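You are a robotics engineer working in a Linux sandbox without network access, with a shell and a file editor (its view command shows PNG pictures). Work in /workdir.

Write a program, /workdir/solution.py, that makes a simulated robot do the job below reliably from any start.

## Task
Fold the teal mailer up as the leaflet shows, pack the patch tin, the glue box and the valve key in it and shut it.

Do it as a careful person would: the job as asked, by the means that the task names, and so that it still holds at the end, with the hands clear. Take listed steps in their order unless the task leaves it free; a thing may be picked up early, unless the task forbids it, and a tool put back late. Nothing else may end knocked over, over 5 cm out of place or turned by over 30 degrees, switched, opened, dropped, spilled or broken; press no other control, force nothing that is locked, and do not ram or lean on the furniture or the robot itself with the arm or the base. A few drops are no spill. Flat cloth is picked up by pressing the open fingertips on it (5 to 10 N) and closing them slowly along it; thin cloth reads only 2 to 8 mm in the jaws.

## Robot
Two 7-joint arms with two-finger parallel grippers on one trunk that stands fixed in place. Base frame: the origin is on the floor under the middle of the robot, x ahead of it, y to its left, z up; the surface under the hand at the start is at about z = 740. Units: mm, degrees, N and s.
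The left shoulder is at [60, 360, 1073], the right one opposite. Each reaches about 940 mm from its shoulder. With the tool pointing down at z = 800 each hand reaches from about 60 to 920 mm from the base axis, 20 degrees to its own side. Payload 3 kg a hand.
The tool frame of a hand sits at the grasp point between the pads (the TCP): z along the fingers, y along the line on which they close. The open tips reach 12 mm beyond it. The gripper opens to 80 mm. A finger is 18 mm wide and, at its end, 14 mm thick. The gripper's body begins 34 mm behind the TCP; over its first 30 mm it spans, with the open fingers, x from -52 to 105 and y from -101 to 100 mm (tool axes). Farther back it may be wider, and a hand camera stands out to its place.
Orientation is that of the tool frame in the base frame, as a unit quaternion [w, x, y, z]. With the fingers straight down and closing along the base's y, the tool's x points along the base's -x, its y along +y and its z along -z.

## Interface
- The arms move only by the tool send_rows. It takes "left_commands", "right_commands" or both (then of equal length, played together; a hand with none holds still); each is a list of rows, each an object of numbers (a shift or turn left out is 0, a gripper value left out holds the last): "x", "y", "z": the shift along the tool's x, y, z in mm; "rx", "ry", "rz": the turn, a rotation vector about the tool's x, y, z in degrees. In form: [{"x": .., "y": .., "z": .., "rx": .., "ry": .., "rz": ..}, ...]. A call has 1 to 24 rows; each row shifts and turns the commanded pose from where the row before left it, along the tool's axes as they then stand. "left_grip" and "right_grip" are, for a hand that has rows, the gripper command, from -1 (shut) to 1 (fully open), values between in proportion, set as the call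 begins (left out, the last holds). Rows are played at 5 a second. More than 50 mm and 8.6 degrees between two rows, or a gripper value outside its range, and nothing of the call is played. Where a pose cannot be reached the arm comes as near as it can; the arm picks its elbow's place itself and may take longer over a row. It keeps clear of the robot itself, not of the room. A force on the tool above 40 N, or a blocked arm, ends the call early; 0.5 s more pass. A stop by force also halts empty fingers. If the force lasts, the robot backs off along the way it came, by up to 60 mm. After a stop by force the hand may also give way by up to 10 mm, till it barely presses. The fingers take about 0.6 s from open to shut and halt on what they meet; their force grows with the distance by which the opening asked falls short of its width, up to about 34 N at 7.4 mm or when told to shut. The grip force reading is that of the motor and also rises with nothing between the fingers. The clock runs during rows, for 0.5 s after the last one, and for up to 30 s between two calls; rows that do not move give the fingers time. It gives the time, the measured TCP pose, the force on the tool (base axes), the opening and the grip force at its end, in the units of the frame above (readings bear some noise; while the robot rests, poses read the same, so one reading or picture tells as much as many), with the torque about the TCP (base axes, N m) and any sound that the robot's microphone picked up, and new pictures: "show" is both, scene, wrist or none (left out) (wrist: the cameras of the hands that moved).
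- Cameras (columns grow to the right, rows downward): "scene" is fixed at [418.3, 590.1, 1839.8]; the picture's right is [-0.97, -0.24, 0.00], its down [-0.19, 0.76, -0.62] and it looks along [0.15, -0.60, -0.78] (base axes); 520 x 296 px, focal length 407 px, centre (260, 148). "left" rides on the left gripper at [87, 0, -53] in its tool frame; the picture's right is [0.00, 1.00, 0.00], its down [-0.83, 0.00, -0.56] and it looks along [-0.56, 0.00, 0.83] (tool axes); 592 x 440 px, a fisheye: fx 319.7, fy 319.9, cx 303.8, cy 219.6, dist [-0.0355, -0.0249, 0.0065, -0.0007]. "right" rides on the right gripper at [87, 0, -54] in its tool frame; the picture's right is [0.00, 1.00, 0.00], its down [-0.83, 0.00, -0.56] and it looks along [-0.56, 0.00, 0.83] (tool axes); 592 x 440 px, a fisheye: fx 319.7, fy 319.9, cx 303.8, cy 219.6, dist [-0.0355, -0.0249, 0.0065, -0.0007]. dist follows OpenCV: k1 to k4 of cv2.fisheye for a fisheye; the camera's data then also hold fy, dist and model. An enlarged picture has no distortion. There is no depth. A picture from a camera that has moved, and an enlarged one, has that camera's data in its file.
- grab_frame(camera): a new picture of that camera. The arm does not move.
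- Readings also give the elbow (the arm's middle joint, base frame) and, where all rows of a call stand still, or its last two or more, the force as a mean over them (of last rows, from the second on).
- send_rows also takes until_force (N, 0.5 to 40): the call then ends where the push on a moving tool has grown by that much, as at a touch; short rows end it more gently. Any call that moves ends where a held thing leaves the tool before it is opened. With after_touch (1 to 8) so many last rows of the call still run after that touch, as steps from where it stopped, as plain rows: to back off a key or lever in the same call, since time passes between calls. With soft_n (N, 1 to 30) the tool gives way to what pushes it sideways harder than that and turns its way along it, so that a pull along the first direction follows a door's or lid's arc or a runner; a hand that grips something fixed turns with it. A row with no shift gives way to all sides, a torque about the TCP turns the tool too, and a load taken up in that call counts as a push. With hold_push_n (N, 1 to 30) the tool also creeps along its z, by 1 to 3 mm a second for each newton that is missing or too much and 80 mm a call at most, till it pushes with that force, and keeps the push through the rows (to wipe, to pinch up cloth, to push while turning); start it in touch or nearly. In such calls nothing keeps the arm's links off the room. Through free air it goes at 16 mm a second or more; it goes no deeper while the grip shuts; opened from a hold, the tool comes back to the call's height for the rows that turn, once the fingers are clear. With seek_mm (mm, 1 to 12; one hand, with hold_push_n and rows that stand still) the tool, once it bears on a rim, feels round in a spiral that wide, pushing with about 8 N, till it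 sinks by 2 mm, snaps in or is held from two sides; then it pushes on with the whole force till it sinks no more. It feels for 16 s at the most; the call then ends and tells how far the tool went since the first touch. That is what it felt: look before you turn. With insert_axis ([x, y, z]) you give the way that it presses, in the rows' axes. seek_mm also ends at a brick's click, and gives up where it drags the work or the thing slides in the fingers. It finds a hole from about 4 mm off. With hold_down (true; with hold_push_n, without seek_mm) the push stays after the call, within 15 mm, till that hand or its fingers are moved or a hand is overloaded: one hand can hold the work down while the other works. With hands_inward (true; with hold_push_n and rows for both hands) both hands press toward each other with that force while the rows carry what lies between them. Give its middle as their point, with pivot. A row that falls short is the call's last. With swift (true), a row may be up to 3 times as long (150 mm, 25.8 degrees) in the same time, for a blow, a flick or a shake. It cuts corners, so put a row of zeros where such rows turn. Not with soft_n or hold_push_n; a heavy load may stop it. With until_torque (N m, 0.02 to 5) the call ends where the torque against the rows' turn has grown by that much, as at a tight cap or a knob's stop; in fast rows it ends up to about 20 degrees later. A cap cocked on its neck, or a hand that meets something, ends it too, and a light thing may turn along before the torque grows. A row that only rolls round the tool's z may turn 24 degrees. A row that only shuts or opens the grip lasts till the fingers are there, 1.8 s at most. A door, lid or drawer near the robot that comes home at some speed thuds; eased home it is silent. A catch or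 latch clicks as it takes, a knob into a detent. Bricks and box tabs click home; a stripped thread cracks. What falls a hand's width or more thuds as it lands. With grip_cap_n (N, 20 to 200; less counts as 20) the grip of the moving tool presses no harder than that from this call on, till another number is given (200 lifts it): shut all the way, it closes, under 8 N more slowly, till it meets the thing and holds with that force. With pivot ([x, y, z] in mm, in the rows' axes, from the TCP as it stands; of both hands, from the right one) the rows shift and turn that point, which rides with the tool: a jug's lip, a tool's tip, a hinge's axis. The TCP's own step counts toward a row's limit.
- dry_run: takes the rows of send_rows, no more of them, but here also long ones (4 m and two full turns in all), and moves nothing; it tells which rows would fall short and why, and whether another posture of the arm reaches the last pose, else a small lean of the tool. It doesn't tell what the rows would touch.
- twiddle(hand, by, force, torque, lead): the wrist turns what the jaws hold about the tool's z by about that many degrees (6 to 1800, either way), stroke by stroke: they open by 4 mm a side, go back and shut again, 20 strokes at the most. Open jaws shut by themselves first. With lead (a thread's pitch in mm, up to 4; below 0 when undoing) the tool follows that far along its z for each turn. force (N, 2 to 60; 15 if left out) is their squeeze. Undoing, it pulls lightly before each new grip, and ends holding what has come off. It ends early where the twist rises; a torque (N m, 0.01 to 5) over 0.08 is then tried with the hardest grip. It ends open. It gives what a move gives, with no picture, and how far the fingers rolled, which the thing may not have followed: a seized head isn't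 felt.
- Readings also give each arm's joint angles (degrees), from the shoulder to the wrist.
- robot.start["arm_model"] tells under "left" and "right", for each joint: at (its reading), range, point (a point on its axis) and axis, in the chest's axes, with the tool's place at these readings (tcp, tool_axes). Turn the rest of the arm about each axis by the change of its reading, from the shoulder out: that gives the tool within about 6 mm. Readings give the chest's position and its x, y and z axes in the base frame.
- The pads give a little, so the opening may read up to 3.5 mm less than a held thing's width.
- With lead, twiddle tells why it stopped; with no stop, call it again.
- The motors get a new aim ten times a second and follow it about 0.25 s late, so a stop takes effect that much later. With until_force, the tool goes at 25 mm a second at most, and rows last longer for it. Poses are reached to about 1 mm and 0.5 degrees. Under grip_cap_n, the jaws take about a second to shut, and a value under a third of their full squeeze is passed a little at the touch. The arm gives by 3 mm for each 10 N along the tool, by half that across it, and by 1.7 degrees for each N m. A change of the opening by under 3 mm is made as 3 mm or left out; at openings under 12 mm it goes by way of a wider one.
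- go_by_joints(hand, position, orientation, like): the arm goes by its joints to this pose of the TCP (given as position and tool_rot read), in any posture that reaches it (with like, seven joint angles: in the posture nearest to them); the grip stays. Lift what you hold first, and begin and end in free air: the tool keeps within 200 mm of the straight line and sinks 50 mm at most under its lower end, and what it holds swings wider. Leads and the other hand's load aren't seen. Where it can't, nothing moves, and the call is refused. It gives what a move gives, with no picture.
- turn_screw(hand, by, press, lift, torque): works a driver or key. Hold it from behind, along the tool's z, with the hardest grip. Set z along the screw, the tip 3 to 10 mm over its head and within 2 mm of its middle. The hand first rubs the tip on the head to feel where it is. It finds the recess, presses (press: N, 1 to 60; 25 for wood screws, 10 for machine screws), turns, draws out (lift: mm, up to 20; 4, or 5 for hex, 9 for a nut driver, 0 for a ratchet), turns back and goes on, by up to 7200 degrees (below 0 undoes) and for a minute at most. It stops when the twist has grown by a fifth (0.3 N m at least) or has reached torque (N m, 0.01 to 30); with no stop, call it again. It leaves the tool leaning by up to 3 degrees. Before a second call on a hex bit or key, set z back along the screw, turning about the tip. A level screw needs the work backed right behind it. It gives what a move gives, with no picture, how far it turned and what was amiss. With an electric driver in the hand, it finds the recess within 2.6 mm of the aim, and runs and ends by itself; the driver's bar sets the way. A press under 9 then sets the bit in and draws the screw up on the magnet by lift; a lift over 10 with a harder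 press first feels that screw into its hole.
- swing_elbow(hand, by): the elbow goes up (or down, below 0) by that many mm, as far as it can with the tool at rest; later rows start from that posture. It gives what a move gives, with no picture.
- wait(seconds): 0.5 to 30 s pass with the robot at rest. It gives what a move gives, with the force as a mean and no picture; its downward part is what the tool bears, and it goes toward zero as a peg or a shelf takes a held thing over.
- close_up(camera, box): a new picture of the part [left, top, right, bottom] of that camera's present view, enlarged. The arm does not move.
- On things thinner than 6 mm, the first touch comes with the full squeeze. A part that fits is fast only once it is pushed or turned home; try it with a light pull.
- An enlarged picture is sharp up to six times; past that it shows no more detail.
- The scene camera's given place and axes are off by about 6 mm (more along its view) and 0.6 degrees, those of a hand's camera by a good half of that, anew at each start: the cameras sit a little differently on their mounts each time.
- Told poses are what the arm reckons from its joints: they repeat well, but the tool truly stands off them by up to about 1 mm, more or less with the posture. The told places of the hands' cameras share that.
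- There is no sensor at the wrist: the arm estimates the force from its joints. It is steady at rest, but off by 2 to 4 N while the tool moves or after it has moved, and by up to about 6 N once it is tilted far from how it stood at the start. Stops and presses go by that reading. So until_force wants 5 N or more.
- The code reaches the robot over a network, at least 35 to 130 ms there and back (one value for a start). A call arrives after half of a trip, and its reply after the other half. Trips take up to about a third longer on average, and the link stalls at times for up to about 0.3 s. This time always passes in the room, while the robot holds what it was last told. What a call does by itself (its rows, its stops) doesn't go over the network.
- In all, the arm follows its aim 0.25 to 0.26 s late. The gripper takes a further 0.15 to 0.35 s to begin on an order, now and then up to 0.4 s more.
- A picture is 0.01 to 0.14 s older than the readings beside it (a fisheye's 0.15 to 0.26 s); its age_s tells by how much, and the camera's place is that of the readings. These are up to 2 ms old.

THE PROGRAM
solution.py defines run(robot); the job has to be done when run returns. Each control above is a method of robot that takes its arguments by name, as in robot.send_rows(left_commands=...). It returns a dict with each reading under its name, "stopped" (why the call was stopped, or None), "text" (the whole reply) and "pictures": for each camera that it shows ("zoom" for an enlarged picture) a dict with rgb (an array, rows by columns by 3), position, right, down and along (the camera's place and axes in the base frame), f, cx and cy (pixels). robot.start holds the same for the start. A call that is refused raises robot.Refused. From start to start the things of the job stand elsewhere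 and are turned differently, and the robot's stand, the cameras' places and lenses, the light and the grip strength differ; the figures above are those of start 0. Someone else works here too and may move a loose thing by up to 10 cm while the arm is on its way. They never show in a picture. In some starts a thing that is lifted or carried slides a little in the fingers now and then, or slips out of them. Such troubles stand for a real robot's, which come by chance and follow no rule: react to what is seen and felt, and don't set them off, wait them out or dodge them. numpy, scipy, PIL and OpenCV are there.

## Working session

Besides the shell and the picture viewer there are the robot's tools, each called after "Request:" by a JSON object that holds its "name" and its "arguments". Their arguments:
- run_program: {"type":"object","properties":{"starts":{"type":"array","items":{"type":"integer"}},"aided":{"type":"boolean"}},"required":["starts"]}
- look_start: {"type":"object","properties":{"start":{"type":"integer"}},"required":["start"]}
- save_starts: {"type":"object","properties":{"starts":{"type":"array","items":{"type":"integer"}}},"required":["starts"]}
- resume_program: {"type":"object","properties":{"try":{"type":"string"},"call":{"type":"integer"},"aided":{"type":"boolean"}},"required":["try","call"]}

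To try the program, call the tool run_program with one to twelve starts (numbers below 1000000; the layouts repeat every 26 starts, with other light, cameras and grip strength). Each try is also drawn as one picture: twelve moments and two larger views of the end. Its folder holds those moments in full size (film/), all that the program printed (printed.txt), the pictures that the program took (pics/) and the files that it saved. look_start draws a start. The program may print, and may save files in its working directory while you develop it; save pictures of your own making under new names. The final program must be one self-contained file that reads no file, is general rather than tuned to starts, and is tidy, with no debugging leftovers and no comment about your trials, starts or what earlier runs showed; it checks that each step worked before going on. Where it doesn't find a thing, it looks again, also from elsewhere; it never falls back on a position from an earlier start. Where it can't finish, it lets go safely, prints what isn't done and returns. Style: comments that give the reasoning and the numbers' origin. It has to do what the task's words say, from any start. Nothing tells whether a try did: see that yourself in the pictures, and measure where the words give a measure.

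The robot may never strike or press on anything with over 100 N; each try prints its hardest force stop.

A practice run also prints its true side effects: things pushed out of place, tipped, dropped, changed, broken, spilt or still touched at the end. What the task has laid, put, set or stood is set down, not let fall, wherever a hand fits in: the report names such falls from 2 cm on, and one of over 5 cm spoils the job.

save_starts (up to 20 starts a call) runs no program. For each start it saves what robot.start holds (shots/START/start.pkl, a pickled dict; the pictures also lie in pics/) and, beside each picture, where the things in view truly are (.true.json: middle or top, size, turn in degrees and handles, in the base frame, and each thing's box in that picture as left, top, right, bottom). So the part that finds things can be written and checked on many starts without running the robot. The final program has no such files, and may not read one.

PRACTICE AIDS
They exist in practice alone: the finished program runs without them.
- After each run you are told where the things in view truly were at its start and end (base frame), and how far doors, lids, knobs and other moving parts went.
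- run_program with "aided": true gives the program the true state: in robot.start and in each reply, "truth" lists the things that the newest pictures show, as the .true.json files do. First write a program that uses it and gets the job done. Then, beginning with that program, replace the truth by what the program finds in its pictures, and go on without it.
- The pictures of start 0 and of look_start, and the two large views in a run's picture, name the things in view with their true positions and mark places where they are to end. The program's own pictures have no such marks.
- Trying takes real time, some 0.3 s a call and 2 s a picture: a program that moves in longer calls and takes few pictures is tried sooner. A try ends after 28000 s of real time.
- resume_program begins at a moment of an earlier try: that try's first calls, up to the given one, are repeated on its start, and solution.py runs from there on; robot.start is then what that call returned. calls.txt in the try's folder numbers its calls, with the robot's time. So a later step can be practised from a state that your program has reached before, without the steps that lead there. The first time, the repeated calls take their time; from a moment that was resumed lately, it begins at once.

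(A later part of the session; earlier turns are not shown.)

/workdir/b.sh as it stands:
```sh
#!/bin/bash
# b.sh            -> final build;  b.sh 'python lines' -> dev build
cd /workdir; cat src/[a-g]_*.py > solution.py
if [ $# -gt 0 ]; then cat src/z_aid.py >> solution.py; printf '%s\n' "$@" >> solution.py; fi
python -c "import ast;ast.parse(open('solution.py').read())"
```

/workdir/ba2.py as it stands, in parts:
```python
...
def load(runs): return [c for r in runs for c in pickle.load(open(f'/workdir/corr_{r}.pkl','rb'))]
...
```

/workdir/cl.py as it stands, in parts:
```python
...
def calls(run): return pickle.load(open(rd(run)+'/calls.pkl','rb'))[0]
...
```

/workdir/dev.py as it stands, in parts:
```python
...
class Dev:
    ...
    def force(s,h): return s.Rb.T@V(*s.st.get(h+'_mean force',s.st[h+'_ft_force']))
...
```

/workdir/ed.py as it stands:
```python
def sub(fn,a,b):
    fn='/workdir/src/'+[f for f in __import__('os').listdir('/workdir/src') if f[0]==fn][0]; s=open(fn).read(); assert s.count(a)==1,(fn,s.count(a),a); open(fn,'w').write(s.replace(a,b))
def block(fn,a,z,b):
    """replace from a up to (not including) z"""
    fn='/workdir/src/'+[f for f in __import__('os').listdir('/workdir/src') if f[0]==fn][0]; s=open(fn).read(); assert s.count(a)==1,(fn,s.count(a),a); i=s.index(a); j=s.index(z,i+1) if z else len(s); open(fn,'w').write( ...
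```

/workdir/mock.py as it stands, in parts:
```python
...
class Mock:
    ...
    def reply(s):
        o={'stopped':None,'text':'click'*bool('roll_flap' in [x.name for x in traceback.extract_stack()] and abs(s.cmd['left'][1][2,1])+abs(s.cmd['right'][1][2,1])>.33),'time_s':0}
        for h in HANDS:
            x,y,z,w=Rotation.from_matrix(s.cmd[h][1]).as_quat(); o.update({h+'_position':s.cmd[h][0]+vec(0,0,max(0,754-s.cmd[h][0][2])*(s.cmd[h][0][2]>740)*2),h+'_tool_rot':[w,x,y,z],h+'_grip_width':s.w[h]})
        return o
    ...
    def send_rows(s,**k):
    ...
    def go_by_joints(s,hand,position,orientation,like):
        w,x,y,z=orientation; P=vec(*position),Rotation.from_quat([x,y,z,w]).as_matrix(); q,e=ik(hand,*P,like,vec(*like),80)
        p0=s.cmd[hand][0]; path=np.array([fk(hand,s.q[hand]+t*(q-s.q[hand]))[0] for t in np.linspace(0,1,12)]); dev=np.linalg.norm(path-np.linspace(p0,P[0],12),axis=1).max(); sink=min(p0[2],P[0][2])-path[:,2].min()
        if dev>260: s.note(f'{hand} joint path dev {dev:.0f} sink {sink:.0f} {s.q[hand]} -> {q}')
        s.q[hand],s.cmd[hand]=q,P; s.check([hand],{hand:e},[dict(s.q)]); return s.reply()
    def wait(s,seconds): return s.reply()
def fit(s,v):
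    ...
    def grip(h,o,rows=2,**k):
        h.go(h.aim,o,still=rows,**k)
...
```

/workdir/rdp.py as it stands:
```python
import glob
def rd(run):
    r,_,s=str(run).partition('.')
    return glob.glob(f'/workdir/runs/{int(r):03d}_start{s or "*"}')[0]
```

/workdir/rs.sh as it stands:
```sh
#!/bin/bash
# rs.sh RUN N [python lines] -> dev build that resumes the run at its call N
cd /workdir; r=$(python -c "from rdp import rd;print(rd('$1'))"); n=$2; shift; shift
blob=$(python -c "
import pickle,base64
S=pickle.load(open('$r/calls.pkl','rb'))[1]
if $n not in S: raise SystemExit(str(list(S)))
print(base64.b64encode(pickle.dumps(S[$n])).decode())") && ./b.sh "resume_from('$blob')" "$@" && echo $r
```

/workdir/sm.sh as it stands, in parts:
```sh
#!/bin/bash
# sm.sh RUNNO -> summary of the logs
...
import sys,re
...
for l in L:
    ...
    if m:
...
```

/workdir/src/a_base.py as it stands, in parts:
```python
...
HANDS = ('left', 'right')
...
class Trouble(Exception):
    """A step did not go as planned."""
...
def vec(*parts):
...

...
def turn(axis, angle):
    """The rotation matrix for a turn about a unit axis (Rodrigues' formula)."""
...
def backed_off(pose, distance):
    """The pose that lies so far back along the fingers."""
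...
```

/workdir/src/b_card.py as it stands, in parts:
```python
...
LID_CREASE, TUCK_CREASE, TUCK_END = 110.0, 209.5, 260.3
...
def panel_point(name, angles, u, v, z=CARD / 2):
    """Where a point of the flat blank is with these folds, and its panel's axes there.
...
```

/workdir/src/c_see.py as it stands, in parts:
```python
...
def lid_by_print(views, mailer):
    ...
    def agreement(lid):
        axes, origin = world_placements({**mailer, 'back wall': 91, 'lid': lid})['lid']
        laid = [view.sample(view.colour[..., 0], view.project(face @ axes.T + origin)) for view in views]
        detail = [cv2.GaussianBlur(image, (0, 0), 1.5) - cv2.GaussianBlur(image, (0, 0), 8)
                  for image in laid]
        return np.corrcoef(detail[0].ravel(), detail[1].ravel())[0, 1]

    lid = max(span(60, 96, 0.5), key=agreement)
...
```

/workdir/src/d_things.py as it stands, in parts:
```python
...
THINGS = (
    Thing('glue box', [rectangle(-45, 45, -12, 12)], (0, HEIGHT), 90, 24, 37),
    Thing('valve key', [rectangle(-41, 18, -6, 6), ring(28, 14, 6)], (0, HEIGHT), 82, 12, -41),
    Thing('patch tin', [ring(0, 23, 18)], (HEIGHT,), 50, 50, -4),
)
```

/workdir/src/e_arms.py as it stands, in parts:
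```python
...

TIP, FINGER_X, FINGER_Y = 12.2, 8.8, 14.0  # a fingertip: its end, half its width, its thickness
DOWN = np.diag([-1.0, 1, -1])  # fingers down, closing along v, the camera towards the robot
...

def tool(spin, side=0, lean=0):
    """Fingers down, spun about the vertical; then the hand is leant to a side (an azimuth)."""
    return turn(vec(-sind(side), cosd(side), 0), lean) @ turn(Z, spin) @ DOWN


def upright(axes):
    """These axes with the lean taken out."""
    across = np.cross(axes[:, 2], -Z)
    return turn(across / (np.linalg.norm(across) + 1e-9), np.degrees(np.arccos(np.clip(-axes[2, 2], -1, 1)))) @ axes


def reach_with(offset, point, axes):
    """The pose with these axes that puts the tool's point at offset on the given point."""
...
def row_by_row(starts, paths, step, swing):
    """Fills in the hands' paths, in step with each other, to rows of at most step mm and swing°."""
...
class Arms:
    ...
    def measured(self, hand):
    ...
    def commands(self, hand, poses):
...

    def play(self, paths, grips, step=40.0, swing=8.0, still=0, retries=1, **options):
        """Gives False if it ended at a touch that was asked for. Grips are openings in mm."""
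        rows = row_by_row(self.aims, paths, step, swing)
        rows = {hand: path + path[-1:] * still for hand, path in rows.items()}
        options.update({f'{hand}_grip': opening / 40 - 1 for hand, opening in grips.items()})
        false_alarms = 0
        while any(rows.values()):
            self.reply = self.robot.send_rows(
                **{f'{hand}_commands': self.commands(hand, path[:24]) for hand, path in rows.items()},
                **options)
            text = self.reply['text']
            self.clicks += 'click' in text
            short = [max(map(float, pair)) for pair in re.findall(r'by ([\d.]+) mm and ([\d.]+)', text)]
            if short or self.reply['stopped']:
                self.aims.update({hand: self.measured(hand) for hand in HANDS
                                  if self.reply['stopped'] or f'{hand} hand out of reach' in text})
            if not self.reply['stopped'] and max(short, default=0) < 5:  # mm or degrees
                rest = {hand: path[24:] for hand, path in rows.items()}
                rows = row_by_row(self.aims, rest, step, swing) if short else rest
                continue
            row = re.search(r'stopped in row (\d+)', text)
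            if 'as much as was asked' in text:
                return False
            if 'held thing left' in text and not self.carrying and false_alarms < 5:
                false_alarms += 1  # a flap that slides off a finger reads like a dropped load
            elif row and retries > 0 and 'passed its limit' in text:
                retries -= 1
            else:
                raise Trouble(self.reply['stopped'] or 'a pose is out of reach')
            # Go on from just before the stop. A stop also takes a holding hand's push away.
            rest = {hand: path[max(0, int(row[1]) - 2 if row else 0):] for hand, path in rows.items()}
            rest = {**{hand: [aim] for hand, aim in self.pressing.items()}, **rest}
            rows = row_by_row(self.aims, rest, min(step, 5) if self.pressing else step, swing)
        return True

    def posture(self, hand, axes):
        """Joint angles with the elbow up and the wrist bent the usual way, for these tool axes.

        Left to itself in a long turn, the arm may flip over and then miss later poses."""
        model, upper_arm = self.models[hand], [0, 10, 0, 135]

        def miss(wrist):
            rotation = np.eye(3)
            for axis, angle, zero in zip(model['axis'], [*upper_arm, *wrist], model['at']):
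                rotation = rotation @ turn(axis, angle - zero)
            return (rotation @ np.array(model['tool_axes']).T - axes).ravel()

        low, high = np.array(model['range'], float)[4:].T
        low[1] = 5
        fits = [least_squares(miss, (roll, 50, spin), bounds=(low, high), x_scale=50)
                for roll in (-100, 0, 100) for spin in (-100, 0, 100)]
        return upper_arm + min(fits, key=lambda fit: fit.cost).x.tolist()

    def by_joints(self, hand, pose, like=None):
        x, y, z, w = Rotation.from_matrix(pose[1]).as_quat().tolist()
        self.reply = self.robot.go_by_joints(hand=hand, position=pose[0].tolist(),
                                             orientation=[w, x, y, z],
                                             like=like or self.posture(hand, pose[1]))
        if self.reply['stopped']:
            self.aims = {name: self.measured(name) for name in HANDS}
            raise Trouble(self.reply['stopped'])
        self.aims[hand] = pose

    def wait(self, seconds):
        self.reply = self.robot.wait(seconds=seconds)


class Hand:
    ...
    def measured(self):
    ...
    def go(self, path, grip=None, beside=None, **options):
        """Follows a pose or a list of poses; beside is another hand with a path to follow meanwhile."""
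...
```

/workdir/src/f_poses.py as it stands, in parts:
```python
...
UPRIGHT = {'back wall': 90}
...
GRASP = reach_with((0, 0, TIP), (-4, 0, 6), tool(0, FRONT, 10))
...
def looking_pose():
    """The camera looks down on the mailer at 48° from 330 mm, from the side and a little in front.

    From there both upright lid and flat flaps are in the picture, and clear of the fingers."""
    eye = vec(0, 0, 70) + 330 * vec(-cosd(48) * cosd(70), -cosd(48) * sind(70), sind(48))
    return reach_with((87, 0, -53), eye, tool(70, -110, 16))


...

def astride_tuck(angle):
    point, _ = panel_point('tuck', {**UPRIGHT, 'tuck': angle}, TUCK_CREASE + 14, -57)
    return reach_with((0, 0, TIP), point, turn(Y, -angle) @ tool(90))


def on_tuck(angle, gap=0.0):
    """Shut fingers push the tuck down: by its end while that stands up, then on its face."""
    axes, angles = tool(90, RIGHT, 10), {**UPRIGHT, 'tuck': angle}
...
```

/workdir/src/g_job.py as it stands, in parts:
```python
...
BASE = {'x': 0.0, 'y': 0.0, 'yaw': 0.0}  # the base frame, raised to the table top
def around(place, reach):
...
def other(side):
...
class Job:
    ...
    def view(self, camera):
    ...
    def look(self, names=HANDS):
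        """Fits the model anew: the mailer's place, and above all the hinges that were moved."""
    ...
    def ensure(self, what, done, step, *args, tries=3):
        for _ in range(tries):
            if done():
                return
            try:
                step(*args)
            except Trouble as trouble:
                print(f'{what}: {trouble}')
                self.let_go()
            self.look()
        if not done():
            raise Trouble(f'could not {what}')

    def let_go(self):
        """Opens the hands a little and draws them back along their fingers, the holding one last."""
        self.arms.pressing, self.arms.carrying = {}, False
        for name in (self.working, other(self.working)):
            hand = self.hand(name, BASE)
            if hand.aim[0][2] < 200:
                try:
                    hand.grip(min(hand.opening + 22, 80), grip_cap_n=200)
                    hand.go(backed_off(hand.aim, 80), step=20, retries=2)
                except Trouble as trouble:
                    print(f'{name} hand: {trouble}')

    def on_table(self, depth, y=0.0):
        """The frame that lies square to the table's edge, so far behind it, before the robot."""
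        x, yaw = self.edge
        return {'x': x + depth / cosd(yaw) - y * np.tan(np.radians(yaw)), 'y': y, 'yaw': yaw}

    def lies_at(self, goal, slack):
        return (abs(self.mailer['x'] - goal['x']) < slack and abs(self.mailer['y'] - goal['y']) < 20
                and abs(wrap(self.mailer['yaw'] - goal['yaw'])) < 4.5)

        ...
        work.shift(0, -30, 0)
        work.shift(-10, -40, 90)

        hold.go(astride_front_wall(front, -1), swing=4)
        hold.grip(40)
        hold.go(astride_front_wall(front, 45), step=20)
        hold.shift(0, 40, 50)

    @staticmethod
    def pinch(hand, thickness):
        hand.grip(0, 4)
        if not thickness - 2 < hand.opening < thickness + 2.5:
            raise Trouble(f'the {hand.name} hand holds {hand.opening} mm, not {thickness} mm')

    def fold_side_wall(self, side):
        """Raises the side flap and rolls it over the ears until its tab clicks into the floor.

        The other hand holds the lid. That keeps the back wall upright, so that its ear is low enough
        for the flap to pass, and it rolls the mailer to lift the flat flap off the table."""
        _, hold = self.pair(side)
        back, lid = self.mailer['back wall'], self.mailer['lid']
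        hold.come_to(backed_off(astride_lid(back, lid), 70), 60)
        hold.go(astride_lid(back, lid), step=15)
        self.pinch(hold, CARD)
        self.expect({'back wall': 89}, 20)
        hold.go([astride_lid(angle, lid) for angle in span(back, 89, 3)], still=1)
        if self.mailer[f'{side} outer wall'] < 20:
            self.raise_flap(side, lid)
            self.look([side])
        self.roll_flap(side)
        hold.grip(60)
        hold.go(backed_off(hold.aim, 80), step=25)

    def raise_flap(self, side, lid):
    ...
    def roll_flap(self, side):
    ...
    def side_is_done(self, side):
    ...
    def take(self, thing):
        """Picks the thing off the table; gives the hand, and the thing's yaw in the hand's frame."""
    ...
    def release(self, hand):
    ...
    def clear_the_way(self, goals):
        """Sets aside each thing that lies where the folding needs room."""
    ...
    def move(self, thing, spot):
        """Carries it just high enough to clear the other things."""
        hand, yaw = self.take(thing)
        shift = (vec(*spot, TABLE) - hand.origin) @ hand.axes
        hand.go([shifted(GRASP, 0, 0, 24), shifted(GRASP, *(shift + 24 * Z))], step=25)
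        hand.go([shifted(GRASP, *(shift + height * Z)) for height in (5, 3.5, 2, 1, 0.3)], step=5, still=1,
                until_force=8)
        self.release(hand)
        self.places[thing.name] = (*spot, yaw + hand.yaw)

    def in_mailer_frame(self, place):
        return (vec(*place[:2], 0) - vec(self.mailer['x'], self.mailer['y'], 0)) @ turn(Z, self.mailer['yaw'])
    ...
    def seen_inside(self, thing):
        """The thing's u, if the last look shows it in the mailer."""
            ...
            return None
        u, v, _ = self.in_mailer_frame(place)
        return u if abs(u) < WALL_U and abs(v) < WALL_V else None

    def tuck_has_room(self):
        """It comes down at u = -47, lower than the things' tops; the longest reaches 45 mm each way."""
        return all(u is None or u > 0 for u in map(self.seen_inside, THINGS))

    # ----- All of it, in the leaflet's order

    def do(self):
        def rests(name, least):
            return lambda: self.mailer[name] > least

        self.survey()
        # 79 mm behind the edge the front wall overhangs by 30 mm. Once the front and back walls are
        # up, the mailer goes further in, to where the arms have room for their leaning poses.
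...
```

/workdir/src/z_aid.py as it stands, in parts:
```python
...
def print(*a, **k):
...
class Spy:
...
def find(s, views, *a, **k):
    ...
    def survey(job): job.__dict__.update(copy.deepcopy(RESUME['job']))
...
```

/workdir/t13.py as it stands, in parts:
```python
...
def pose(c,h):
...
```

```bash
cd /workdir && ls runs | tail -13; grep -n -A8 "@ fold_tuck" runs/073_start16/log.txt | cut -c1-260 | head -30; echo ------; grep -n -A14 "@ slide" runs/073_start19/log.txt | cut -c1-230 | head -80
```

```text
071_start6
072_start6
073_start14
073_start16
073_start17
073_start18
073_start19
073_start20
073_start21
073_start22
073_start23
073_start24
073_start25
62:@ fold_tuck  n429 837s
63-  ! 442 fold_tuck:1466 right hand out of reach: row 1 (row 1: joint 5, 6 at its end (1 is at the shoulder); short by 6.0 mm and 6.0 degrees)
64-fold the tuck: a pose is out of reach
65-  ! 447 withdraw:824 right hand out of reach: row 6 (row 6: joint 6 at its end (1 is at the shoulder); short by 13.0 mm and 5.0 degrees)
66-  L36 n452 q0.72 (586,-5,3) err [-0.5  0.2 -0.1] tuck=30(-0)
67:@ fold_tuck  n452 887s
68-  L37 n474 q0.78 (586,-5,3) err [ 0.6 -0.5  0.2] tuck=71(+1)
69-@ fold_wing right n474 928s
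70-  L38 n498 q0.79 (587,-7,4) err [ 0.2  0.2 -0.1] rw=103(+1)
71-@ fold_wing left n498 995s
72-  L39 n522 q0.78 (587,-6,4) err [ 0.2 -0.6  0.1] lw=103(+1)
73-  L40 glue box [587.6  29.5 185. ] err [-1.4 -1.5  1. ]
74-  L41 valve key [595.  -43.   11.5] err [-0.   4.   7.5]
75-  L42 patch tin [594.3  -9.6   0. ] err [ 0.3  0.4 -0. ]
------
10:@ slide  n57 97s
11-  L7 n74 q0.97 (442,-6,-20) err [ 0.3  0.5 -0. ] 
12:@ slide  n74 132s
13-  ! 81 slide:1243 stopped in row 8 (left hand): passed its limit at 40 N
14-  L8 n92 q0.98 (433,27,-10) err [ 0.4 -0.3  0.1] 
15:@ slide  n92 165s
16-  ! 97 slide:1243 stopped in row 11 (left hand): passed its limit at 40 N
17-  L9 n108 q0.98 (431,33,-4) err [ 0.2 -0.4  0.2] 
18-@ crease_lid_up  n108 192s
19-  L10 n130 q0.98 (432,32,-4) err [0.  0.1 0.1] tip=13(-0) B~13
20-@ fold_front_wall  n130 242s
21-  L11 n154 q0.98 (435,31,-2) err [ 0.7 -0.4 -0.3] F=91(-0) lfe=-28(+1) rfe=-27(+2)
22-@ fold_back_wall  n154 302s
23-  L12 n183 q0.95 (433,32,-2) err [ 0.5 -0.  -0. ] tip=0(+0) lid=1(+1) B~67
24:@ slide  n183 372s
25-  ! 188 slide:1243 stopped in row 2 (left hand): passed its limit at 40 N
26-  ! 189 slide:1243 stopped in row 3 (left hand): passed its limit at 40 N
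27-  ! 190 slide:1243 stopped in row 4 (left hand): passed its limit at 40 N
28-  ! 191 slide:1243 stopped in row 4 (left hand): passed its limit at 40 N
29-  ! 192 slide:1243 stopped in row 4 (left hand): passed its limit at 40 N
30-  ! 193 slide:1243 stopped in row 12 (left hand): passed its limit at 40 N
31-slide the mailer in: stopped in row 12 (left hand): the force on the tool passed its limit at 40 N (the readings are from after the stop); the commanded pose is now the measured one
32-  L13 n203 q0.94 (531,13,2) err [ 0.4 -0.1  0.2] 
33:@ slide  n203 407s
34-  ! 209 slide:1243 stopped in row 6 (left hand): passed its limit at 40 N
35-  L14 n220 q0.88 (572,5,1) err [ 0.6 -0.5 -0. ] 
36-@ fold_ears right n220 437s
37-  L15 n256 q0.91 (572,5,1) err [ 0.5 -0.1 -0.1] rfe=90(+1) rbe=73(+1)
38-@ fold_ears left n256 501s
39-  L16 n292 q0.81 (572,4,1) err [ 0.7 -0.3  0.2] lfe=90(+1) lbe=74(+1)
40-@ fold_side_wall left n292 568s
41-  L17 n311 q0.85 (568,3,2) err [ 0.6 -0.5 -0.2] B=85(+1) lo~28
42-@ roll_flap left n311 612s
43-  ! 319 roll_flap:1417 heard: click
44-  L18 n332 q0.81 (571,3,2) err [ 0.4 -0.4 -0.4] lo=90(+2) B~88
45-@ fold_side_wall right n332 651s
46-  L19 n351 q0.63 (571,4,2) err [ 0.9  0.1 -0.5] B=89(-0) ro~30
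47-@ roll_flap right n351 692s
```

```bash
cd /workdir && ./sm.sh 73 | cut -c1-420; cat cl.py
```

```text
== runs/073_start14
 maxerr 1.7 tip=12(+0) B~12 F=91(-0) tip=0(-0) lid=1(+0) B~67 rbe=75(-1) lbe=74(-0) B=85(+0) B~87 B=89(-0) B~88 tuck=71(+2) rw=98(+3) lw=98(-0) lid=91(-8) tuck~87
 steps move move move slide slide slide slide slide pack pack pack | 115:slide:40N 117:slide:40N 132:slide:40N 198:fold_back_wall:40N
  ["END {'patch tin': ([574.0, -6.0, 751.0], -26.0, 0), 'glue box': ([570.0, 37.0, 751.0], -177.0, 0), 'valve key': ([574.0, -44.0, 751.0], -179.0, 0)}"]
== runs/073_start16
 maxerr 1.2 tip=13(+0) B~13 F=87(-1) tip=0(+1) lid=1(+1) B~68 rbe=71(+1) lbe=74(+0) B=86(+0) B~87 B=89(-0) B~89 tuck=30(-0) tuck=71(+1) rw=103(+1) lw=103(+1) lid=91(-7) tuck~99
 steps move move slide slide slide pack pack pack | 344:roll_flap:row 1: the arm can't take that pose from this posture; short 442:fold_tuck:1 is at the shoulder); short by 6.0 mm and 6.0 degrees) 447:withdraw:1 is at the shoulder); short by 13.0 mm and 5.0 degrees)
  ["END {'patch tin': ([582.0, -12.0, 751.0], 65.0, 0), 'glue box': ([575.0, 31.0, 751.0], 5.0, 0), 'valve key': ([582.0, -51.0, 751.0], -176.0, 0)}"]
== runs/073_start17
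 maxerr 1.2 tip=13(+0) B~13 F=90(-0) tip=0(+1) lid=1(+0) B~68 rbe=72(+1) lbe=74(+0) B=85(+1) B~87 B=89(-1) B~88 tuck=70(+2) rw=100(+0) lw=99(+0) lid=91(-8) tuck~98
 steps move move move slide slide slide pack pack pack | 186:press:40N
  ["END {'patch tin': ([572.0, -7.0, 751.0], 19.0, 0), 'glue box': ([569.0, 36.0, 751.0], 2.0, 0), 'valve key': ([572.0, -47.0, 751.0], -178.0, 0)}"]
== runs/073_start18
 maxerr 1.1 tip=12(+0) B~12 F=90(+0) tip=0(+0) lid=1(+0) B~67 rbe=74(-0) lbe=74(-0) B=85(+1) B~87 B=89(-0) B~89 tuck=71(+3) rw=98(-1) lw=98(-1) lid=91(+0) tuck~88
 steps move move move slide slide slide pack pack pack | 522:shut_lid:left
  ["END {'patch tin': ([565.0, -4.0, 751.0], -111.0, 0), 'glue box': ([557.0, 39.0, 751.0], -178.0, 0), 'valve key': ([560.0, -41.0, 751.0], -178.0, 0)}"]
== runs/073_start19
 maxerr 0.9 tip=13(-0) B~13 F=91(-0) tip=0(+0) lid=1(+1) B~67 rbe=73(+1) lbe=74(+1) B=85(+1) B~88 B=89(-0) B~88 tuck=71(+2) rw=98(+1) lw=95(+2) lid=91(+0) tuck~88
 steps move slide slide slide slide slide pack pack pack pack pack | 81:slide:40N 97:slide:40N 188:slide:40N 189:slide:40N 190:slide:40N 191:slide:40N 192:slide:40N 193:slide:40N 209:slide:40N 381:pack:left 582:shut_lid:left
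  ["END {'patch tin': ([570.0, 0.0, 751.0], 151.0, 0), 'glue box': ([565.0, 41.0, 751.0], -178.0, 0), 'valve key': ([570.0, -39.0, 751.0], 1.0, 0)}"]
== runs/073_start20
 maxerr 0.9 tip=13(-0) B~12 F=89(-0) tip=0(+0) lid=1(+1) B~66 rbe=72(+1) lbe=74(+1) B=86(+0) B~87 B=89(-1) B~88 tuck=70(+2) rw=100(+1) lw=100(+1) lid=91(-0) tuck~88
 steps move move move slide slide pack pack pack |
  ["END {'patch tin': ([588.0, -12.0, 751.0], 13.0, 0), 'glue box': ([581.0, 30.0, 751.0], 0.0, 0), 'valve key': ([582.0, -51.0, 751.0], 180.0, 0)}"]
== runs/073_start21
 maxerr 1.1 tip=13(-0) B~13 F=88(-1) tip=0(+1) lid=1(+0) B~67 rbe=72(+1) lbe=74(+0) B=85(+0) B~88 B=88(-0) B~89 tuck=71(+2) rw=101(+1) lw=101(+0) lid=91(-7) tuck~94
 steps move move slide slide slide pack pack pack | 187:slide:40N
  ["END {'patch tin': ([567.0, -4.0, 751.0], 10.0, 0), 'glue box': ([556.0, 40.0, 751.0], -177.0, 0), 'valve key': ([560.0, -42.0, 751.0], 4.0, 0)}"]
== runs/073_start22
 maxerr 1.8 tip=13(+0) B~13 F=89(-1) tip=0(+1) lid=1(+1) B~68 rbe=72(+1) lbe=74(+0) B=85(+1) B~88 B=89(-0) B~89 tuck=70(+2) rw=100(+1) lw=100(+1) lid=91(-2) tuck~87
 steps move move move move slide slide slide pack pack pack | 232:slide:40N
  ["END {'patch tin': ([562.0, 6.0, 751.0], -178.0, 0), 'glue box': ([553.0, 47.0, 751.0], -175.0, 0), 'valve key': ([559.0, -34.0, 751.0], 5.0, 0)}"]
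== runs/073_start23
 maxerr 1.2 tip=13(-0) B~13 F=90(-0) tip=0(+1) lid=1(+1) B~67 rbe=73(+1) lbe=74(+1) B=85(+0) B~88 B=89(-0) B~88 tuck=71(+1) rw=99(+1) lw=101(+1) lid=91(+18) tuck~88
 steps move move slide slide slide pack pack pack pack | 357:pack:left
  ["END {'patch tin': ([567.0, -13.0, 751.0], 177.0, 0), 'glue box': ([568.0, 28.0, 751.0], -2.0, 0), 'valve key': ([570.0, -51.0, 751.0], -1.0, 0)}"]
== runs/073_start24
 maxerr 1.0 tip=13(-0) B~12 F=91(-0) tip=0(-0) lid=1(+1) B~67 rbe=74(+0) lbe=74(+0) B=85(+0) B~87 B=89(+0) B~89 tuck=71(+2) rw=97(-0) lw=100(-0) lid=91(+5) tuck~82
 steps move move slide slide slide slide slide pack pack pack | 112:slide:40N 114:slide:40N 204:slide:40N 205:slide:40N 206:slide:40N
  ["END {'patch tin': ([574.0, -4.0, 751.0], 114.0, 0), 'glue box': ([567.0, 40.0, 751.0], 2.0, 0), 'valve key': ([574.0, -42.0, 751.0], -178.0, 0)}"]
== runs/073_start25
 maxerr 0.9 tip=12(+0) B~12 F=91(-0) tip=0(+0) lid=1(+1) B~67 rbe=73(+1) lbe=73(+1) B=85(+1) B~88 B=89(-0) B~88 tuck=73(+1) rw=98(+2) lw=98(+1) lid=91(-7) tuck~75
 steps move move move move slide slide slide pack pack pack | 232:slide:40N
  ["END {'patch tin': ([568.0, -4.0, 751.0], -160.0, 0), 'glue box': ([563.0, 39.0, 751.0], 3.0, 0), 'valve key': ([568.0, -44.0, 751.0], -177.0, 0)}"]
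from rdp import rd
import sys,glob,pickle,numpy as np
np.set_printoptions(precision=0,suppress=True,linewidth=220)
def calls(run): return pickle.load(open(rd(run)+'/calls.pkl','rb'))[0]
if __name__=='__main__':
    a,b=int(sys.argv[2]),int(sys.argv[3]); what=sys.argv[4] if len(sys.argv)>4 else 'q'
    for c in calls(sys.argv[1]):
        if a<=c['n']<=b and 'left_position' in c and c['k']!='grab_frame':
            hs=[h for h in ('left','right') if f'{h}_commands' in c['kw'] or c['kw'].get('hand')==h or 'b' in what]
            o=f"{c['n']} {c['at'][-1][0]}:{c['at'][-1][1]} {'J' if c['k']=='go_by_joints' else ''}"
            for h in hs:
                o+=' '+h[0].upper()
                if 'q' in what: o+=str(np.array(c[h+'_joint angles']))
                if 'p' in what: o+=str(np.array(c[h+'_position']))
                if 'f' in what: o+=' F'+str(np.array(c[h+'_ft_force']))+f" w{c[h+'_grip_width']}"
            print(o,c['odd'][:60])
```

```bash
cd /workdir && python cl.py 73.19 184 213 pf; echo; python cl.py 73.20 176 200 pf | grep -E "slide|press"; python - <<'E'
import pickle,glob,numpy as np
from cl import calls
for d in sorted(glob.glob('runs/073_*')):
    C=pickle.load(open(d+'/calls.pkl','rb'))[0]
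    out=[]
    for i,c in enumerate(C):
        if c['k']=='send_rows' and c['at'][-1][0]=='press' and c['at'][-2][0]=='slide' and C[i+1]['at'][-1][0]=='slide':
            j=i+1; st=0
            while C[j]['at'][-1]==C[i+1]['at'][-1]: st+= 'limit' in C[j]['odd']; j+=1
            f=C[j-1]['left_ft_force']
            out.append(f"{c['left_ft_force'][2]:.0f}>{f[2]:.0f}/{np.hypot(f[0],f[1]):.0f}"+('!'*st))
    print(d[-7:],*out)
E
```

```text
184 withdraw:831 J L[490. 322. 971.] F[ 1.  2. -1.] w80.0 
185 come_to:835  L[426.  31. 853.] F[ 2.  0. -1.] w80.0 
186 press:842  L[425.  32. 762.] F[1. 0. 1.] w80.0 
187 press:843  L[426.  32. 755.] F[-2.  4. 10.] w80.0 
188 slide:1243  L[430.  30. 755.] F[2. 1. 0.] w80.0 stopped in row 2 (left hand): the force on the tool passed i
189 slide:1243  L[439.  28. 755.] F[1. 1. 2.] w80.0 stopped in row 3 (left hand): the force on the tool passed i
190 slide:1243  L[452.  26. 755.] F[0. 2. 0.] w80.0 stopped in row 4 (left hand): the force on the tool passed i
191 slide:1243  L[460.  24. 755.] F[0. 0. 0.] w80.0 stopped in row 4 (left hand): the force on the tool passed i
192 slide:1243  L[471.  21. 755.] F[1. 0. 1.] w80.0 stopped in row 4 (left hand): the force on the tool passed i
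193 slide:1243  L[553.   3. 755.] F[0. 2. 1.] w80.0 stopped in row 12 (left hand): the force on the tool passed 
194 let_go:1214  L[553.   3. 755.] F[ 1.  2. -0.] w80.0 
195 let_go:1215  L[553.   4. 835.] F[ 1.  0. -2.] w80.0 
196 withdraw:824  L[550. 290. 970.] F[1. 0. 0.] w80.0 
197 withdraw:831 J L[550. 290. 970.] F[1. 1. 0.] w80.0 
198 withdraw:824  R[ 551. -290.  970.] F[ 1. -1. -1.] w80.0 
199 withdraw:831 J R[ 550. -290.  970.] F[ 1. -0. -0.] w80.0 
200 pictures_of_mailer:1144  L[ 537.  115. 1029.] F[ 2.  0. -0.] w80.0 R[ 538. -116. 1028.] F[ 2.  0. -1.] w80.0 
203 pictures_of_mailer:1147  L[550. 290. 969.] F[2. 0. 0.] w80.0 R[ 550. -291.  970.] F[3. 2. 0.] w80.0 
204 withdraw:824  L[502. 304. 970.] F[2. 0. 0.] w80.0 
205 withdraw:831 J L[502. 303. 970.] F[ 3. -0. -0.] w80.0 
206 come_to:835  L[524.  13. 853.] F[ 2.  1. -1.] w80.0 
207 press:842  L[524.  12. 762.] F[1. 2. 0.] w80.0 
208 press:843  L[524.  12. 755.] F[-3.  2.  9.] w80.0 
209 slide:1243  L[556.   4. 755.] F[0. 2. 2.] w80.0 stopped in row 6 (left hand): the force on the tool passed i
210 slide:1243  L[576.  -3. 755.] F[-3.  0. 12.] w80.0 
211 slide:1246  L[576.  -3. 763.] F[2. 1. 0.] w80.0 
212 lift:851  L[576.  -3. 779.] F[ 1. -1.  0.] w80.0 
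213 lift:852  L[577.  -4. 873.] F[ 2.  1. -1.] w80.0 

185 press:842  L[579. -12. 772.] F[0. 1. 0.] w80.0 
186 press:843  L[578. -12. 755.] F[-5.  3. 15.] w80.0 
195 press:842  L[594. 179. 765.] F[ 1. -0.  1.] w69.9 
196 press:843  L[594. 179. 757.] F[-6.  2. 21.] w69.7 
start14 8>9/5 11>12/6! 12>12/6! 12>11/8 8>10/6
start16 8>8/3 8>8/3 9>8/7
start17 12>10/4 10>10/4 12>11/5
start18 8>10/3 12>9/2 12>10/6
start19 9>9/3 9>10/1! 11>12/3! 10>1/2!!!!!! 9>12/3!
start20 8>8/3 9>9/3
start21 9>9/4 11>8/3 10>10/5!
start22 10>9/3 9>9/4 10>10/4!
start23 10>10/3 10>8/3 10>10/5
start24 10>10/1 11>10/3 11>13/3! 11>13/6!!! 9>6/5
start25 12>11/3 11>9/4 10>11/7!
```

```bash
cd /workdir && python cl.py 73.16 434 447 qp; echo; python cl.py 73.16 342 346 qp; grep -n " 344 " runs/073_start16/log.txt | cut -c1-250; grep -h "held thing" runs/073_*/log.txt | cut -c1-220; python - <<'E'
import pickle,glob,numpy as np
np.set_printoptions(precision=0,suppress=True,linewidth=220)
for d in sorted(glob.glob('runs/073_*')):
    C=pickle.load(open(d+'/calls.pkl','rb'))[0]
    cs=[c for c in C if c['k']=='send_rows' and c['at'][-1][0]=='fold_tuck' and 'right_commands' in c['kw']]
    print(d[-7:],*[np.array(c['right_joint angles'])[2:6] for c in cs[1:5]])
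E
sed -n 1462,1468p solution.py; awk 'length>105' src/[a-g]*.py | wc -l;  awk 'length>100' src/[a-g]*.py | wc -l
```

```text
434 withdraw:831 J R[ 12.  -0.  -4. 135.  -0.  45. -85.][ 556. -293.  970.] 
435 come_to:835  R[ 14.  16.   5. 108.  -2.  56. -72.][ 644. -160.  996.] 
436 fold_tuck:1457  R[ 20.  23.   8. 100.  -4.  57. -63.][639. -60. 986.] 
437 fold_tuck:1458  R[ 21.  27.   8. 103.  -5.  50. -62.][639. -59. 926.] 
438 pinch:1365  R[ 21.  28.   8. 102.  -5.  50. -62.][640. -58. 926.] 
439 fold_tuck:1461  R[  69.   48.  -55.   90. -139.  -33.   92.][625. -59. 923.] 
440 fold_tuck:1462  R[  69.   48.  -55.   90. -139.  -33.   92.][625. -59. 922.] 
441 fold_tuck:1463  R[  69.   36.  -47.   93. -163.  -33.  110.][594. -61. 972.] 
442 fold_tuck:1466  R[  70.   36.  -48.   93. -163.  -33.  110.][593. -61. 972.] right hand out of reach, approached as far as the arm can: r
443 let_go:1214  L[  -2.   35.   30.  124. -101.   27.  117.][556.  80. 792.] 
444 let_go:1215  L[ -5.  20.  34. 135. -89.  24. 111.][515.  78. 861.] 
445 withdraw:824  L[-30.  -0.  39. 135.   0.  45.  11.][555. 286. 970.] 
446 withdraw:831 J L[ -4.  -2.  10. 139.  24.  38. -83.][555. 286. 971.] 
447 withdraw:824  R[  50.   22.  -44.  108. -157.  -33.   82.][ 585. -238.  972.] right hand out of reach, approached as far as the arm can: r

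342 roll_flap:1417  R[ 44.  38. -14. 111.  -9.  40.  37.][581. -85. 781.] 
343 roll_flap:1417  R[ 47.  39. -16. 110. -11.  43.  40.][581. -85. 780.] 
344 roll_flap:1418  R[ 46.  39. -16. 110. -11.  42.  39.][583. -86. 782.] right hand out of reach, approached as far as the arm can: r
345 roll_flap:1419  R[ 31.  36.  -3. 118.   3.  27.  23.][578. -90. 769.] 
346 roll_flap:1414  R[ 31.  36.  -3. 118.   3.  27.  23.][578. -89. 769.] 
38:  ! 344 roll_flap:1418 right hand out of reach: row 1 (row 1: the arm can't take that pose from this posture; short by 0.0 mm and 3.0 degrees)
  ! 522 shut_lid:1515 stopped in row 3 (right hand): the held thing left the tool
  ! 381 pack:1656 stopped in row 9 (right hand): the held thing left the tool
pack the glue box: stopped in row 9 (right hand): the held thing left the tool; the commanded pose is now the measured one
  ! 582 shut_lid:1515 stopped in row 5 (right hand): the held thing left the tool
  ! 357 pack:1652 stopped in row 1 (right hand): the held thing left the tool
pack the glue box: stopped in row 1 (right hand): the held thing left the tool; the commanded pose is now the measured one
start14 [  8. 103.  -5.  50.] [-22. 124. -49.   9.] [-23. 124. -50.   9.] [-22. 130. -50.  15.]
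start16 [  8. 103.  -5.  50.] [ -55.   90. -139.  -33.] [ -55.   90. -139.  -33.] [ -47.   93. -163.  -33.]
start17 [  7. 105.  -4.  49.] [-23. 125. -48.  10.] [-23. 125. -49.  10.] [-22. 131. -48.  16.]
start18 [ 10. 107.  -6.  48.] [-23. 126. -54.  10.] [-22. 126. -54.  10.] [-21. 132. -53.  16.]
start19 [  7. 104.  -4.  50.] [-24. 124. -49.   9.] [-24. 124. -49.   9.] [-23. 130. -50.  15.]
start20 [  8. 104.  -5.  50.] [-22. 124. -49.  10.] [-22. 124. -49.  10.] [-21. 130. -48.  16.]
start21 [ 10. 106.  -5.  49.] [-20. 126. -50.  10.] [-20. 126. -50.  10.] [-18. 131. -49.  16.]
start22 [  6. 106.  -4.  49.] [-24. 126. -48.   8.] [-23. 126. -48.   8.] [-22. 132. -48.  14.]
start23 [  9. 106.  -5.  49.] [-22. 125. -54.  11.] [-21. 125. -52.  11.] [-20. 131. -51.  17.]
start24 [  7. 104.  -4.  50.] [-23. 124. -50.   9.] [-23. 124. -50.   9.] [-22. 130. -50.  15.]
start25 [  7. 105.  -4.  49.] [-25. 125. -51.   7.] [-24. 125. -50.   7.] [-23. 131. -50.  14.]
            work.grip(30)
            work.go(backed_off(work.aim, 60), step=20)
        else:
            work.come_to(shifted(on_tuck(tuck, 40), 0, -100, 0), 30)
        work.go(on_tuck(tuck, 25), 0)
        work.go(on_tuck(tuck, 3), step=15)
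        work.go([on_tuck(angle) for angle in span(tuck, 144, 6)], still=2)
11
68
```

```bash
cd /workdir && cp -r src src_073 && python - <<'E'
from ed import *
# ---- arms
block('e', "    def play(self, paths", "    def posture(", '''    def play(self, paths, grips, step=40.0, swing=8.0, still=0, retries=1, **options):
        """Moves the hands along their paths; gives False if it ended at a touch that was asked for.

        A row takes 0.2 s and may be 50 mm and 8.6° long, so step and swing set the speed. Grips are
        openings in mm, still is a number of resting rows at the end, and retries is how often the
        path is taken up again after a stop by force."""
        rows = row_by_row(self.aims, paths, step, swing)
        rows = {hand: path + path[-1:] * still for hand, path in rows.items()}
        options.update({f'{hand}_grip': 2 * opening / OPEN - 1 for hand, opening in grips.items()})
        false_alarms = 0
        while any(rows.values()):
            self.reply = self.robot.send_rows(**options, **{
                f'{hand}_commands': self.commands(hand, path[:ROWS]) for hand, path in rows.items()})
            text, stopped = self.reply['text'], self.reply['stopped']
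            self.clicks += 'click' in text
            short = [max(map(float, pair)) for pair in re.findall(SHORTFALL, text)]
            self.aims.update({hand: self.measured(hand) for hand in HANDS
                              if stopped or short and f'{hand} hand out of reach' in text})
            if not stopped and max(short, default=0) < 5:  # mm or degrees; the card gives that much
                rest = {hand: path[ROWS:] for hand, path in rows.items()}
                rows = row_by_row(self.aims, rest, step, swing) if short else rest
                continue
            row = re.search(r'stopped in row (\\d+)', text)
            if 'as much as was asked' in text:
                return False
            if 'held thing left' in text and not self.carrying and false_alarms < 5:
                false_alarms += 1  # a flap that slides off a finger reads like a dropped load
            elif row and retries > 0 and 'passed its limit' in text:
                retries -= 1
            else:
                raise Trouble(stopped or 'a pose is out of reach')
            rows = self.take_up(rows, int(row[1]) if row else 1, step, swing)
        return True

    def take_up(self, rows, stopped_in, step, swing):
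        """The rows that go on from just before a stop.

        A stop takes the push off the card, a holding hand's too. The hands land again at 10 mm/s,
        since a faster knock would stop them once more."""
        rest = {hand: [aim] for hand, aim in self.pressing.items()}
        rest.update({hand: path[max(0, stopped_in - 2):] for hand, path in rows.items()})
        landing = row_by_row(self.aims, {hand: path[:1] for hand, path in rest.items()}, 2, swing)
        return row_by_row(self.aims, {hand: landing[hand] + path[1:] for hand, path in rest.items()},
                          min(step, 5) if self.pressing else step, swing)

''')
block('e', "    def by_joints(", "    def wait(", '''    def by_joints(self, hand, pose, like=None):
        x, y, z, w = Rotation.from_matrix(pose[1]).as_quat().tolist()
        try:
            self.reply = self.robot.go_by_joints(hand=hand, position=pose[0].tolist(),
                                                 orientation=[w, x, y, z],
                                                 like=like or self.posture(hand, pose[1]))
        except self.robot.Refused as refusal:
            raise Trouble(str(refusal)) from refusal
        if self.reply['stopped']:
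            self.aims = {name: self.measured(name) for name in HANDS}
            raise Trouble(self.reply['stopped'])
        self.aims[hand] = pose

''')
block('e', "TIP, FINGER_X, FINGER_Y =", "def tool(", '''# From the robot's data. A fingertip: how far it ends beyond the TCP, half its width, its thickness.
TIP, FINGER_X, FINGER_Y = 12.2, 8.8, 14.0
OPEN = 80  # the widest opening
LENS = (87, 0, -53)  # a hand camera's place in the tool frame
ROWS = 24  # in one call
SHORTFALL = r'by ([\\d.]+) mm and ([\\d.]+)'  # how a reply tells of a pose that was not reached

DOWN = np.diag([-1.0, 1, -1])  # fingers down, closing along v, the camera towards the robot
BACK, LEFT, FRONT, RIGHT = 0, 90, 180, -90  # azimuths in the mailer frame
MIRROR = np.diag([1.0, -1, 1])


''')
sub('e', '''    return turn(across / (np.linalg.norm(across) + 1e-9), np.degrees(np.arccos(np.clip(-axes[2, 2], -1, 1)))) @ axes
''', '''    lean = np.degrees(np.arccos(np.clip(-axes[2, 2], -1, 1)))
    return turn(across / (np.linalg.norm(across) + 1e-9), lean) @ axes
''')
sub('f', "reach_with((87, 0, -53), eye,", "reach_with(LENS, eye,")
sub('f', '''def astride_tuck(angle):
    point, _ = panel_point('tuck', {**UPRIGHT, 'tuck': angle}, TUCK_CREASE + 14, -57)
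    return reach_with((0, 0, TIP), point, turn(Y, -angle) @ tool(90))
''', '''def astride_tuck(angle):
    """The right hand takes the upright tuck from above, close to its crease, and turns with it.

    The lean keeps the fingers from coming in line with the forearm, where the wrist would flip."""
    point, _ = panel_point('tuck', {**UPRIGHT, 'tuck': angle}, TUCK_CREASE + 16, -50)
    return reach_with((0, 0, TIP), point, turn(Y, -angle) @ tool(90, LEFT, 8))
''')
# ---- seeing
sub('c', '''        return np.corrcoef(detail[0].ravel(), detail[1].ravel())[0, 1]
''', '''        first, second = (image.ravel() - image.mean() for image in detail)
        return first @ second / (np.linalg.norm(first) * np.linalg.norm(second) + 1e-9)
''')
# ---- job
sub('g', '''            try:
                step(*args)
            except Trouble as trouble:
                print(f'{what}: {trouble}')
                self.let_go()
            self.look()
''', '''            try:
                step(*args)
                self.look()
            except Trouble as trouble:
                print(f'While trying to {what}: {trouble}')
                self.let_go()
                self.look()
''')
block('g', "    def let_go(", "    def on_table(", '''    def let_go(self):
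        """Opens the hands a little and draws them back along their fingers, the holding one last.

        A thing that is still in the fingers is first lowered until it touches."""
        self.arms.pressing = {}
        for name in (self.working, other(self.working)):
            hand = self.hand(name, BASE)
            (x, y, z), axes = hand.aim
            if self.arms.carrying and hand.opening > 5:
                with suppress(Trouble):
                    hand.go((vec(x, y, GRASP[0][2]), axes), step=5, until_force=8, retries=0)
            self.arms.carrying = False
            if z < 200:  # higher up, it is clear of the upright lid and tuck
                try:
                    hand.grip(min(hand.opening + 22, OPEN), grip_cap_n=200)
                    hand.go(backed_off(hand.aim, 80), step=20, retries=2)
                except Trouble as trouble:
                    print(f'While drawing the {name} hand back: {trouble}')

''')
sub('g', '''            self.look([side])
        self.roll_flap(side)
''', '''            self.look([side])
            if self.mailer[f'{side} outer wall'] < 15:
                raise Trouble('the flap lies too low for a finger to get under it')
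        self.roll_flap(side)
''')
sub('g', '''        self.release(hand)
        self.places[thing.name] = (*spot, yaw + hand.yaw)
''', '''        self.release(hand)
        hand.grip(OPEN, 4)
        self.places[thing.name] = thing.find([self.view(hand.name)], *around(spot, 150))
''')
sub('g', '''        hand, yaw = self.take(thing)
        shift = (vec(*spot''', '''        hand, _ = self.take(thing)
        shift = (vec(*spot''')
block('g', "    # ----- All of it", None, '''    # ----- The stages, in the leaflet's order

    def rests(self, name, least):
        """The check that a hinge, left alone, stays folded by more than this."""
        return lambda: self.mailer[name] > least

    def at_edge(self):
        """Where the front wall overhangs the table by 30 mm.

        At an edge close to the robot the mailer goes to the left, so the right arm isn't cramped."""
        return self.on_table(79, max(0, 430 - self.edge[0]) / 2)

    def further_in(self):
        """Where the arms have room for their leaning poses on all sides."""
        return self.on_table(580 - self.edge[0])

    def prepare(self):
        self.survey()
        self.clear_the_way((self.at_edge(), self.further_in()))
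        self.look()
        self.ensure('slide the blank to the edge', lambda: self.lies_at(self.at_edge(), 6),
                    self.slide, self.at_edge(), tries=7)

    def fold_tray(self):
        """Each check asks for the least angle at which the next step can reach or pass the panel."""
        self.ensure('lift the lid off the table', self.rests('back wall', 9), self.crease_lid_up)
        self.ensure('fold the front wall', self.rests('front wall', 79), self.fold_front_wall)
        self.share = self.mailer['front wall'] / 158  # this card's own; see set_after
        self.ensure('fold the back wall', self.rests('back wall', 55), self.fold_back_wall)
        self.ensure('slide the mailer in', lambda: self.lies_at(self.further_in(), 15),
                    self.slide, self.further_in(), tries=5)
        for side in ('right', 'left'):
            self.ensure(f'fold the {side} ears', lambda: self.ears_are_in(side), self.fold_ears, side)
        for side in HANDS:
            self.ensure(f'fold the {side} wall', lambda: self.side_is_done(side),
                        self.fold_side_wall, side)

    def pack_things(self):
        for thing in THINGS:
            self.ensure(f'pack the {thing.name}', lambda: self.seen_inside(thing) is not None,
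                        self.pack, thing, tries=8)

    def shut_mailer(self):
        self.ensure('draw the mailer back', lambda: self.lies_at(self.further_in(), 25),
                    self.drag, self.further_in())
        self.ensure('fold the tuck', self.rests('tuck', 55), self.fold_tuck)
        for side in ('right', 'left'):
            self.ensure(f'fold the {side} wing', self.rests(f'{side} wing', 85), self.fold_wing, side)
        with suppress(Trouble):  # the tuck may still push the things back, so the lid is tried anyway
            self.ensure('make room for the tuck', self.tuck_has_room, self.settle, tries=2)
        self.ensure('shut the lid', self.is_shut, self.shut_lid)


def run(robot):
    job = Job(robot)
    stages = {'laying the blank ready': job.prepare, 'folding the walls': job.fold_tray,
              'packing the three things': job.pack_things, 'shutting the lid': job.shut_mailer}
    for index, stage in enumerate(stages.values()):
        try:
            stage()
        except (Trouble, robot.Refused) as trouble:
            job.let_go()
            print(f'Stopped: {trouble}. Not done: {", ".join(list(stages)[index:])}.')
            return
    print('The mailer is folded, packed and shut.')
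''')
sub('g', '''    @staticmethod
    def pinch(''', '''    def ears_are_in(self, side):
        return min(self.mailer[f'{side} {end} ear'] for end in ('front', 'back')) > 58

    @staticmethod
    def pinch(''')
E
./rs.sh 73.16 429; grep -n "RESUME\|STEP" src/z_aid.py | head -3
```

```text
/workdir/runs/073_start16
85:STATES, RESUME, STEP = {}, None, [0]
90:        STEP[0] += 1
91:        if RESUME and STEP[0] < RESUME['step']: return
```

```bash
cd /workdir && python - <<'E'
from ed import *
sub('f', "TUCK_CREASE + 16, -50)", "TUCK_CREASE + 16, -57)")
E
./rs.sh 73.16 429 "STOP_AFTER='fold_tuck'"
```

```text
/workdir/runs/073_start16
```

Request:
{"name": "resume_program", "arguments": {"try": "073_start16", "call": 429, "aided": true}}

```text
start 16: the program ran to its end; ended at 894 s after 28 calls; force stops 0; side effects: none; picture: runs/074_start16/film.png
truly, at the start (base frame, mm): teal mailer middle [617.0, -70.0, 742.0], turned -76.0 degrees; patch tin middle [595.0, 244.0, 748.0], turned 30.0 degrees; teal mailer inside top [621.0, -69.0, 743.0], turned -76.0 degrees; glue box middle [625.0, -492.0, 748.0], turned -25.0 degrees; valve key middle [728.0, -340.0, 748.0], turned 165.0 degrees; teal mailer left inner wall middle [574.0, 107.0, 742.0], turned to -0.0 degrees (shut 90.0, open 0.0); teal mailer left wall top middle [582.0, 76.0, 742.0], turned to -0.0 degrees (shut 90.0, open 0.0); teal mailer left outer wall middle [589.0, 45.0, 742.0], turned to 0.0 degrees (shut 90.0, open 0.0); teal mailer left back ear middle [669.0, 53.0, 741.0], turned to 0.0 degrees (shut 90.0, open 0.0); teal mailer left front ear middle [515.0, 16.0, 742.0], turned to 0.0 degrees (shut 90.0, open 0.0); teal mailer left lid wing middle [749.0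, 63.0, 741.0], turned to 0.0 degrees (shut 90.0, open 0.0); teal mailer back wall middle [695.0, -51.0, 741.0], turned to -0.0 degrees (shut 90.0, open 0.0); teal mailer front wall middle [539.0, -88.0, 742.0], turned to -0.0 degrees (shut 90.0, open 0.0); teal mailer right inner wall middle [659.0, -246.0, 742.0], turned to -0.0 degrees (shut 90.0, open 0.0); teal mailer right front ear middle [565.0, -193.0, 742.0], turned to 0.0 degrees (shut 90.0, open 0.0); teal mailer right wall top middle [652.0, -215.0, 742.0], turned to -0.0 degrees (shut 90.0, open 0.0)
truly, at the end (base frame, mm): teal mailer middle [585.0, -5.0, 741.0], turned -87.0 degrees; patch tin middle [592.0, -8.0, 751.0], turned 63.0 degrees; teal mailer inside top [589.0, -4.0, 743.0], turned -87.0 degrees; glue box middle [588.0, 32.0, 751.0], turned 3.0 degrees; valve key middle [592.0, -45.0, 751.0], turned -177.0 degrees; teal mailer left lid wing middle [633.0, 96.0, 850.0], turned to 1.3 degrees (shut 90.0, open 0.0); teal mailer right lid wing middle [642.0, -100.0, 850.0], turned to 1.1 degrees (shut 90.0, open 0.0); teal mailer left wall top middle [581.0, 81.0, 800.0], turned to 85.9 degrees (shut 90.0, open 0.0); teal mailer right wall top middle [589.0, -90.0, 800.0], turned to 83.1 degrees (shut 90.0, open 0.0); teal mailer left outer wall middle [581.0, 84.0, 771.0], turned to 89.5 degrees (shut 90.0, open 0.0); teal mailer right outer wall middle [589.0, -93.0, 771.0], turned to 89.5 degrees (shut 90.0, open 0.0); teal mailer left inner wall middle [582.0, 77.0, 772.0], turned to 93.3 degrees (shut 90.0, open 0.0); teal mailer right inner wall middle [589.0, -86.0, 772.0], turned to 96.1 degrees (shut 90.0, open 0.0); teal mailer tuck flap middle [614.0, -3.0, 907.0], turned to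 71.5 degrees (shut 90.0, open 0.0); teal mailer lid middle [638.0, -2.0, 849.0], turned to 0.4 degrees (shut 90.0, open 0.0); teal mailer front wall middle [534.0, -7.0, 770.0], turned to 89.4 degrees (shut 90.0, open 0.0)
truly, parts that move: teal mailer left inner wall turns from 90 (shut) to 0 (open) degrees: -0 at the start, -0 to 110.5 on the way, 93.3 at the end; teal mailer left wall top turns from 90 (shut) to 0 (open) degrees: -0 at the start, -0.1 to 97.6 on the way, 85.9 at the end; teal mailer left outer wall turns from 90 (shut) to 0 (open) degrees: 0 at the start, 0 to 90.5 on the way, 89.5 at the end; teal mailer left back ear turns from 90 (shut) to 0 (open) degrees: 0 at the start, -5.1 to 90.5 on the way, 89.4 at the end; teal mailer left front ear turns from 90 (shut) to 0 (open) degrees: 0 at the start, -27.9 to 172 on the way, 89.4 at the end; teal mailer left lid wing turns from 90 (shut) to 0 (open) degrees: 0 at the start, 0 to 1.4 on the way, 1.3 at the end; teal mailer back wall turns from 90 (shut) to 0 (open) degrees: -0 at the start, -0 to 89.8 on the way, 89.3 at the end; teal mailer front wall turns from 90 (shut) to 0 (open) degrees: -0 at the start, -0 to 146.9 on the way, 89.4 at the end
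```

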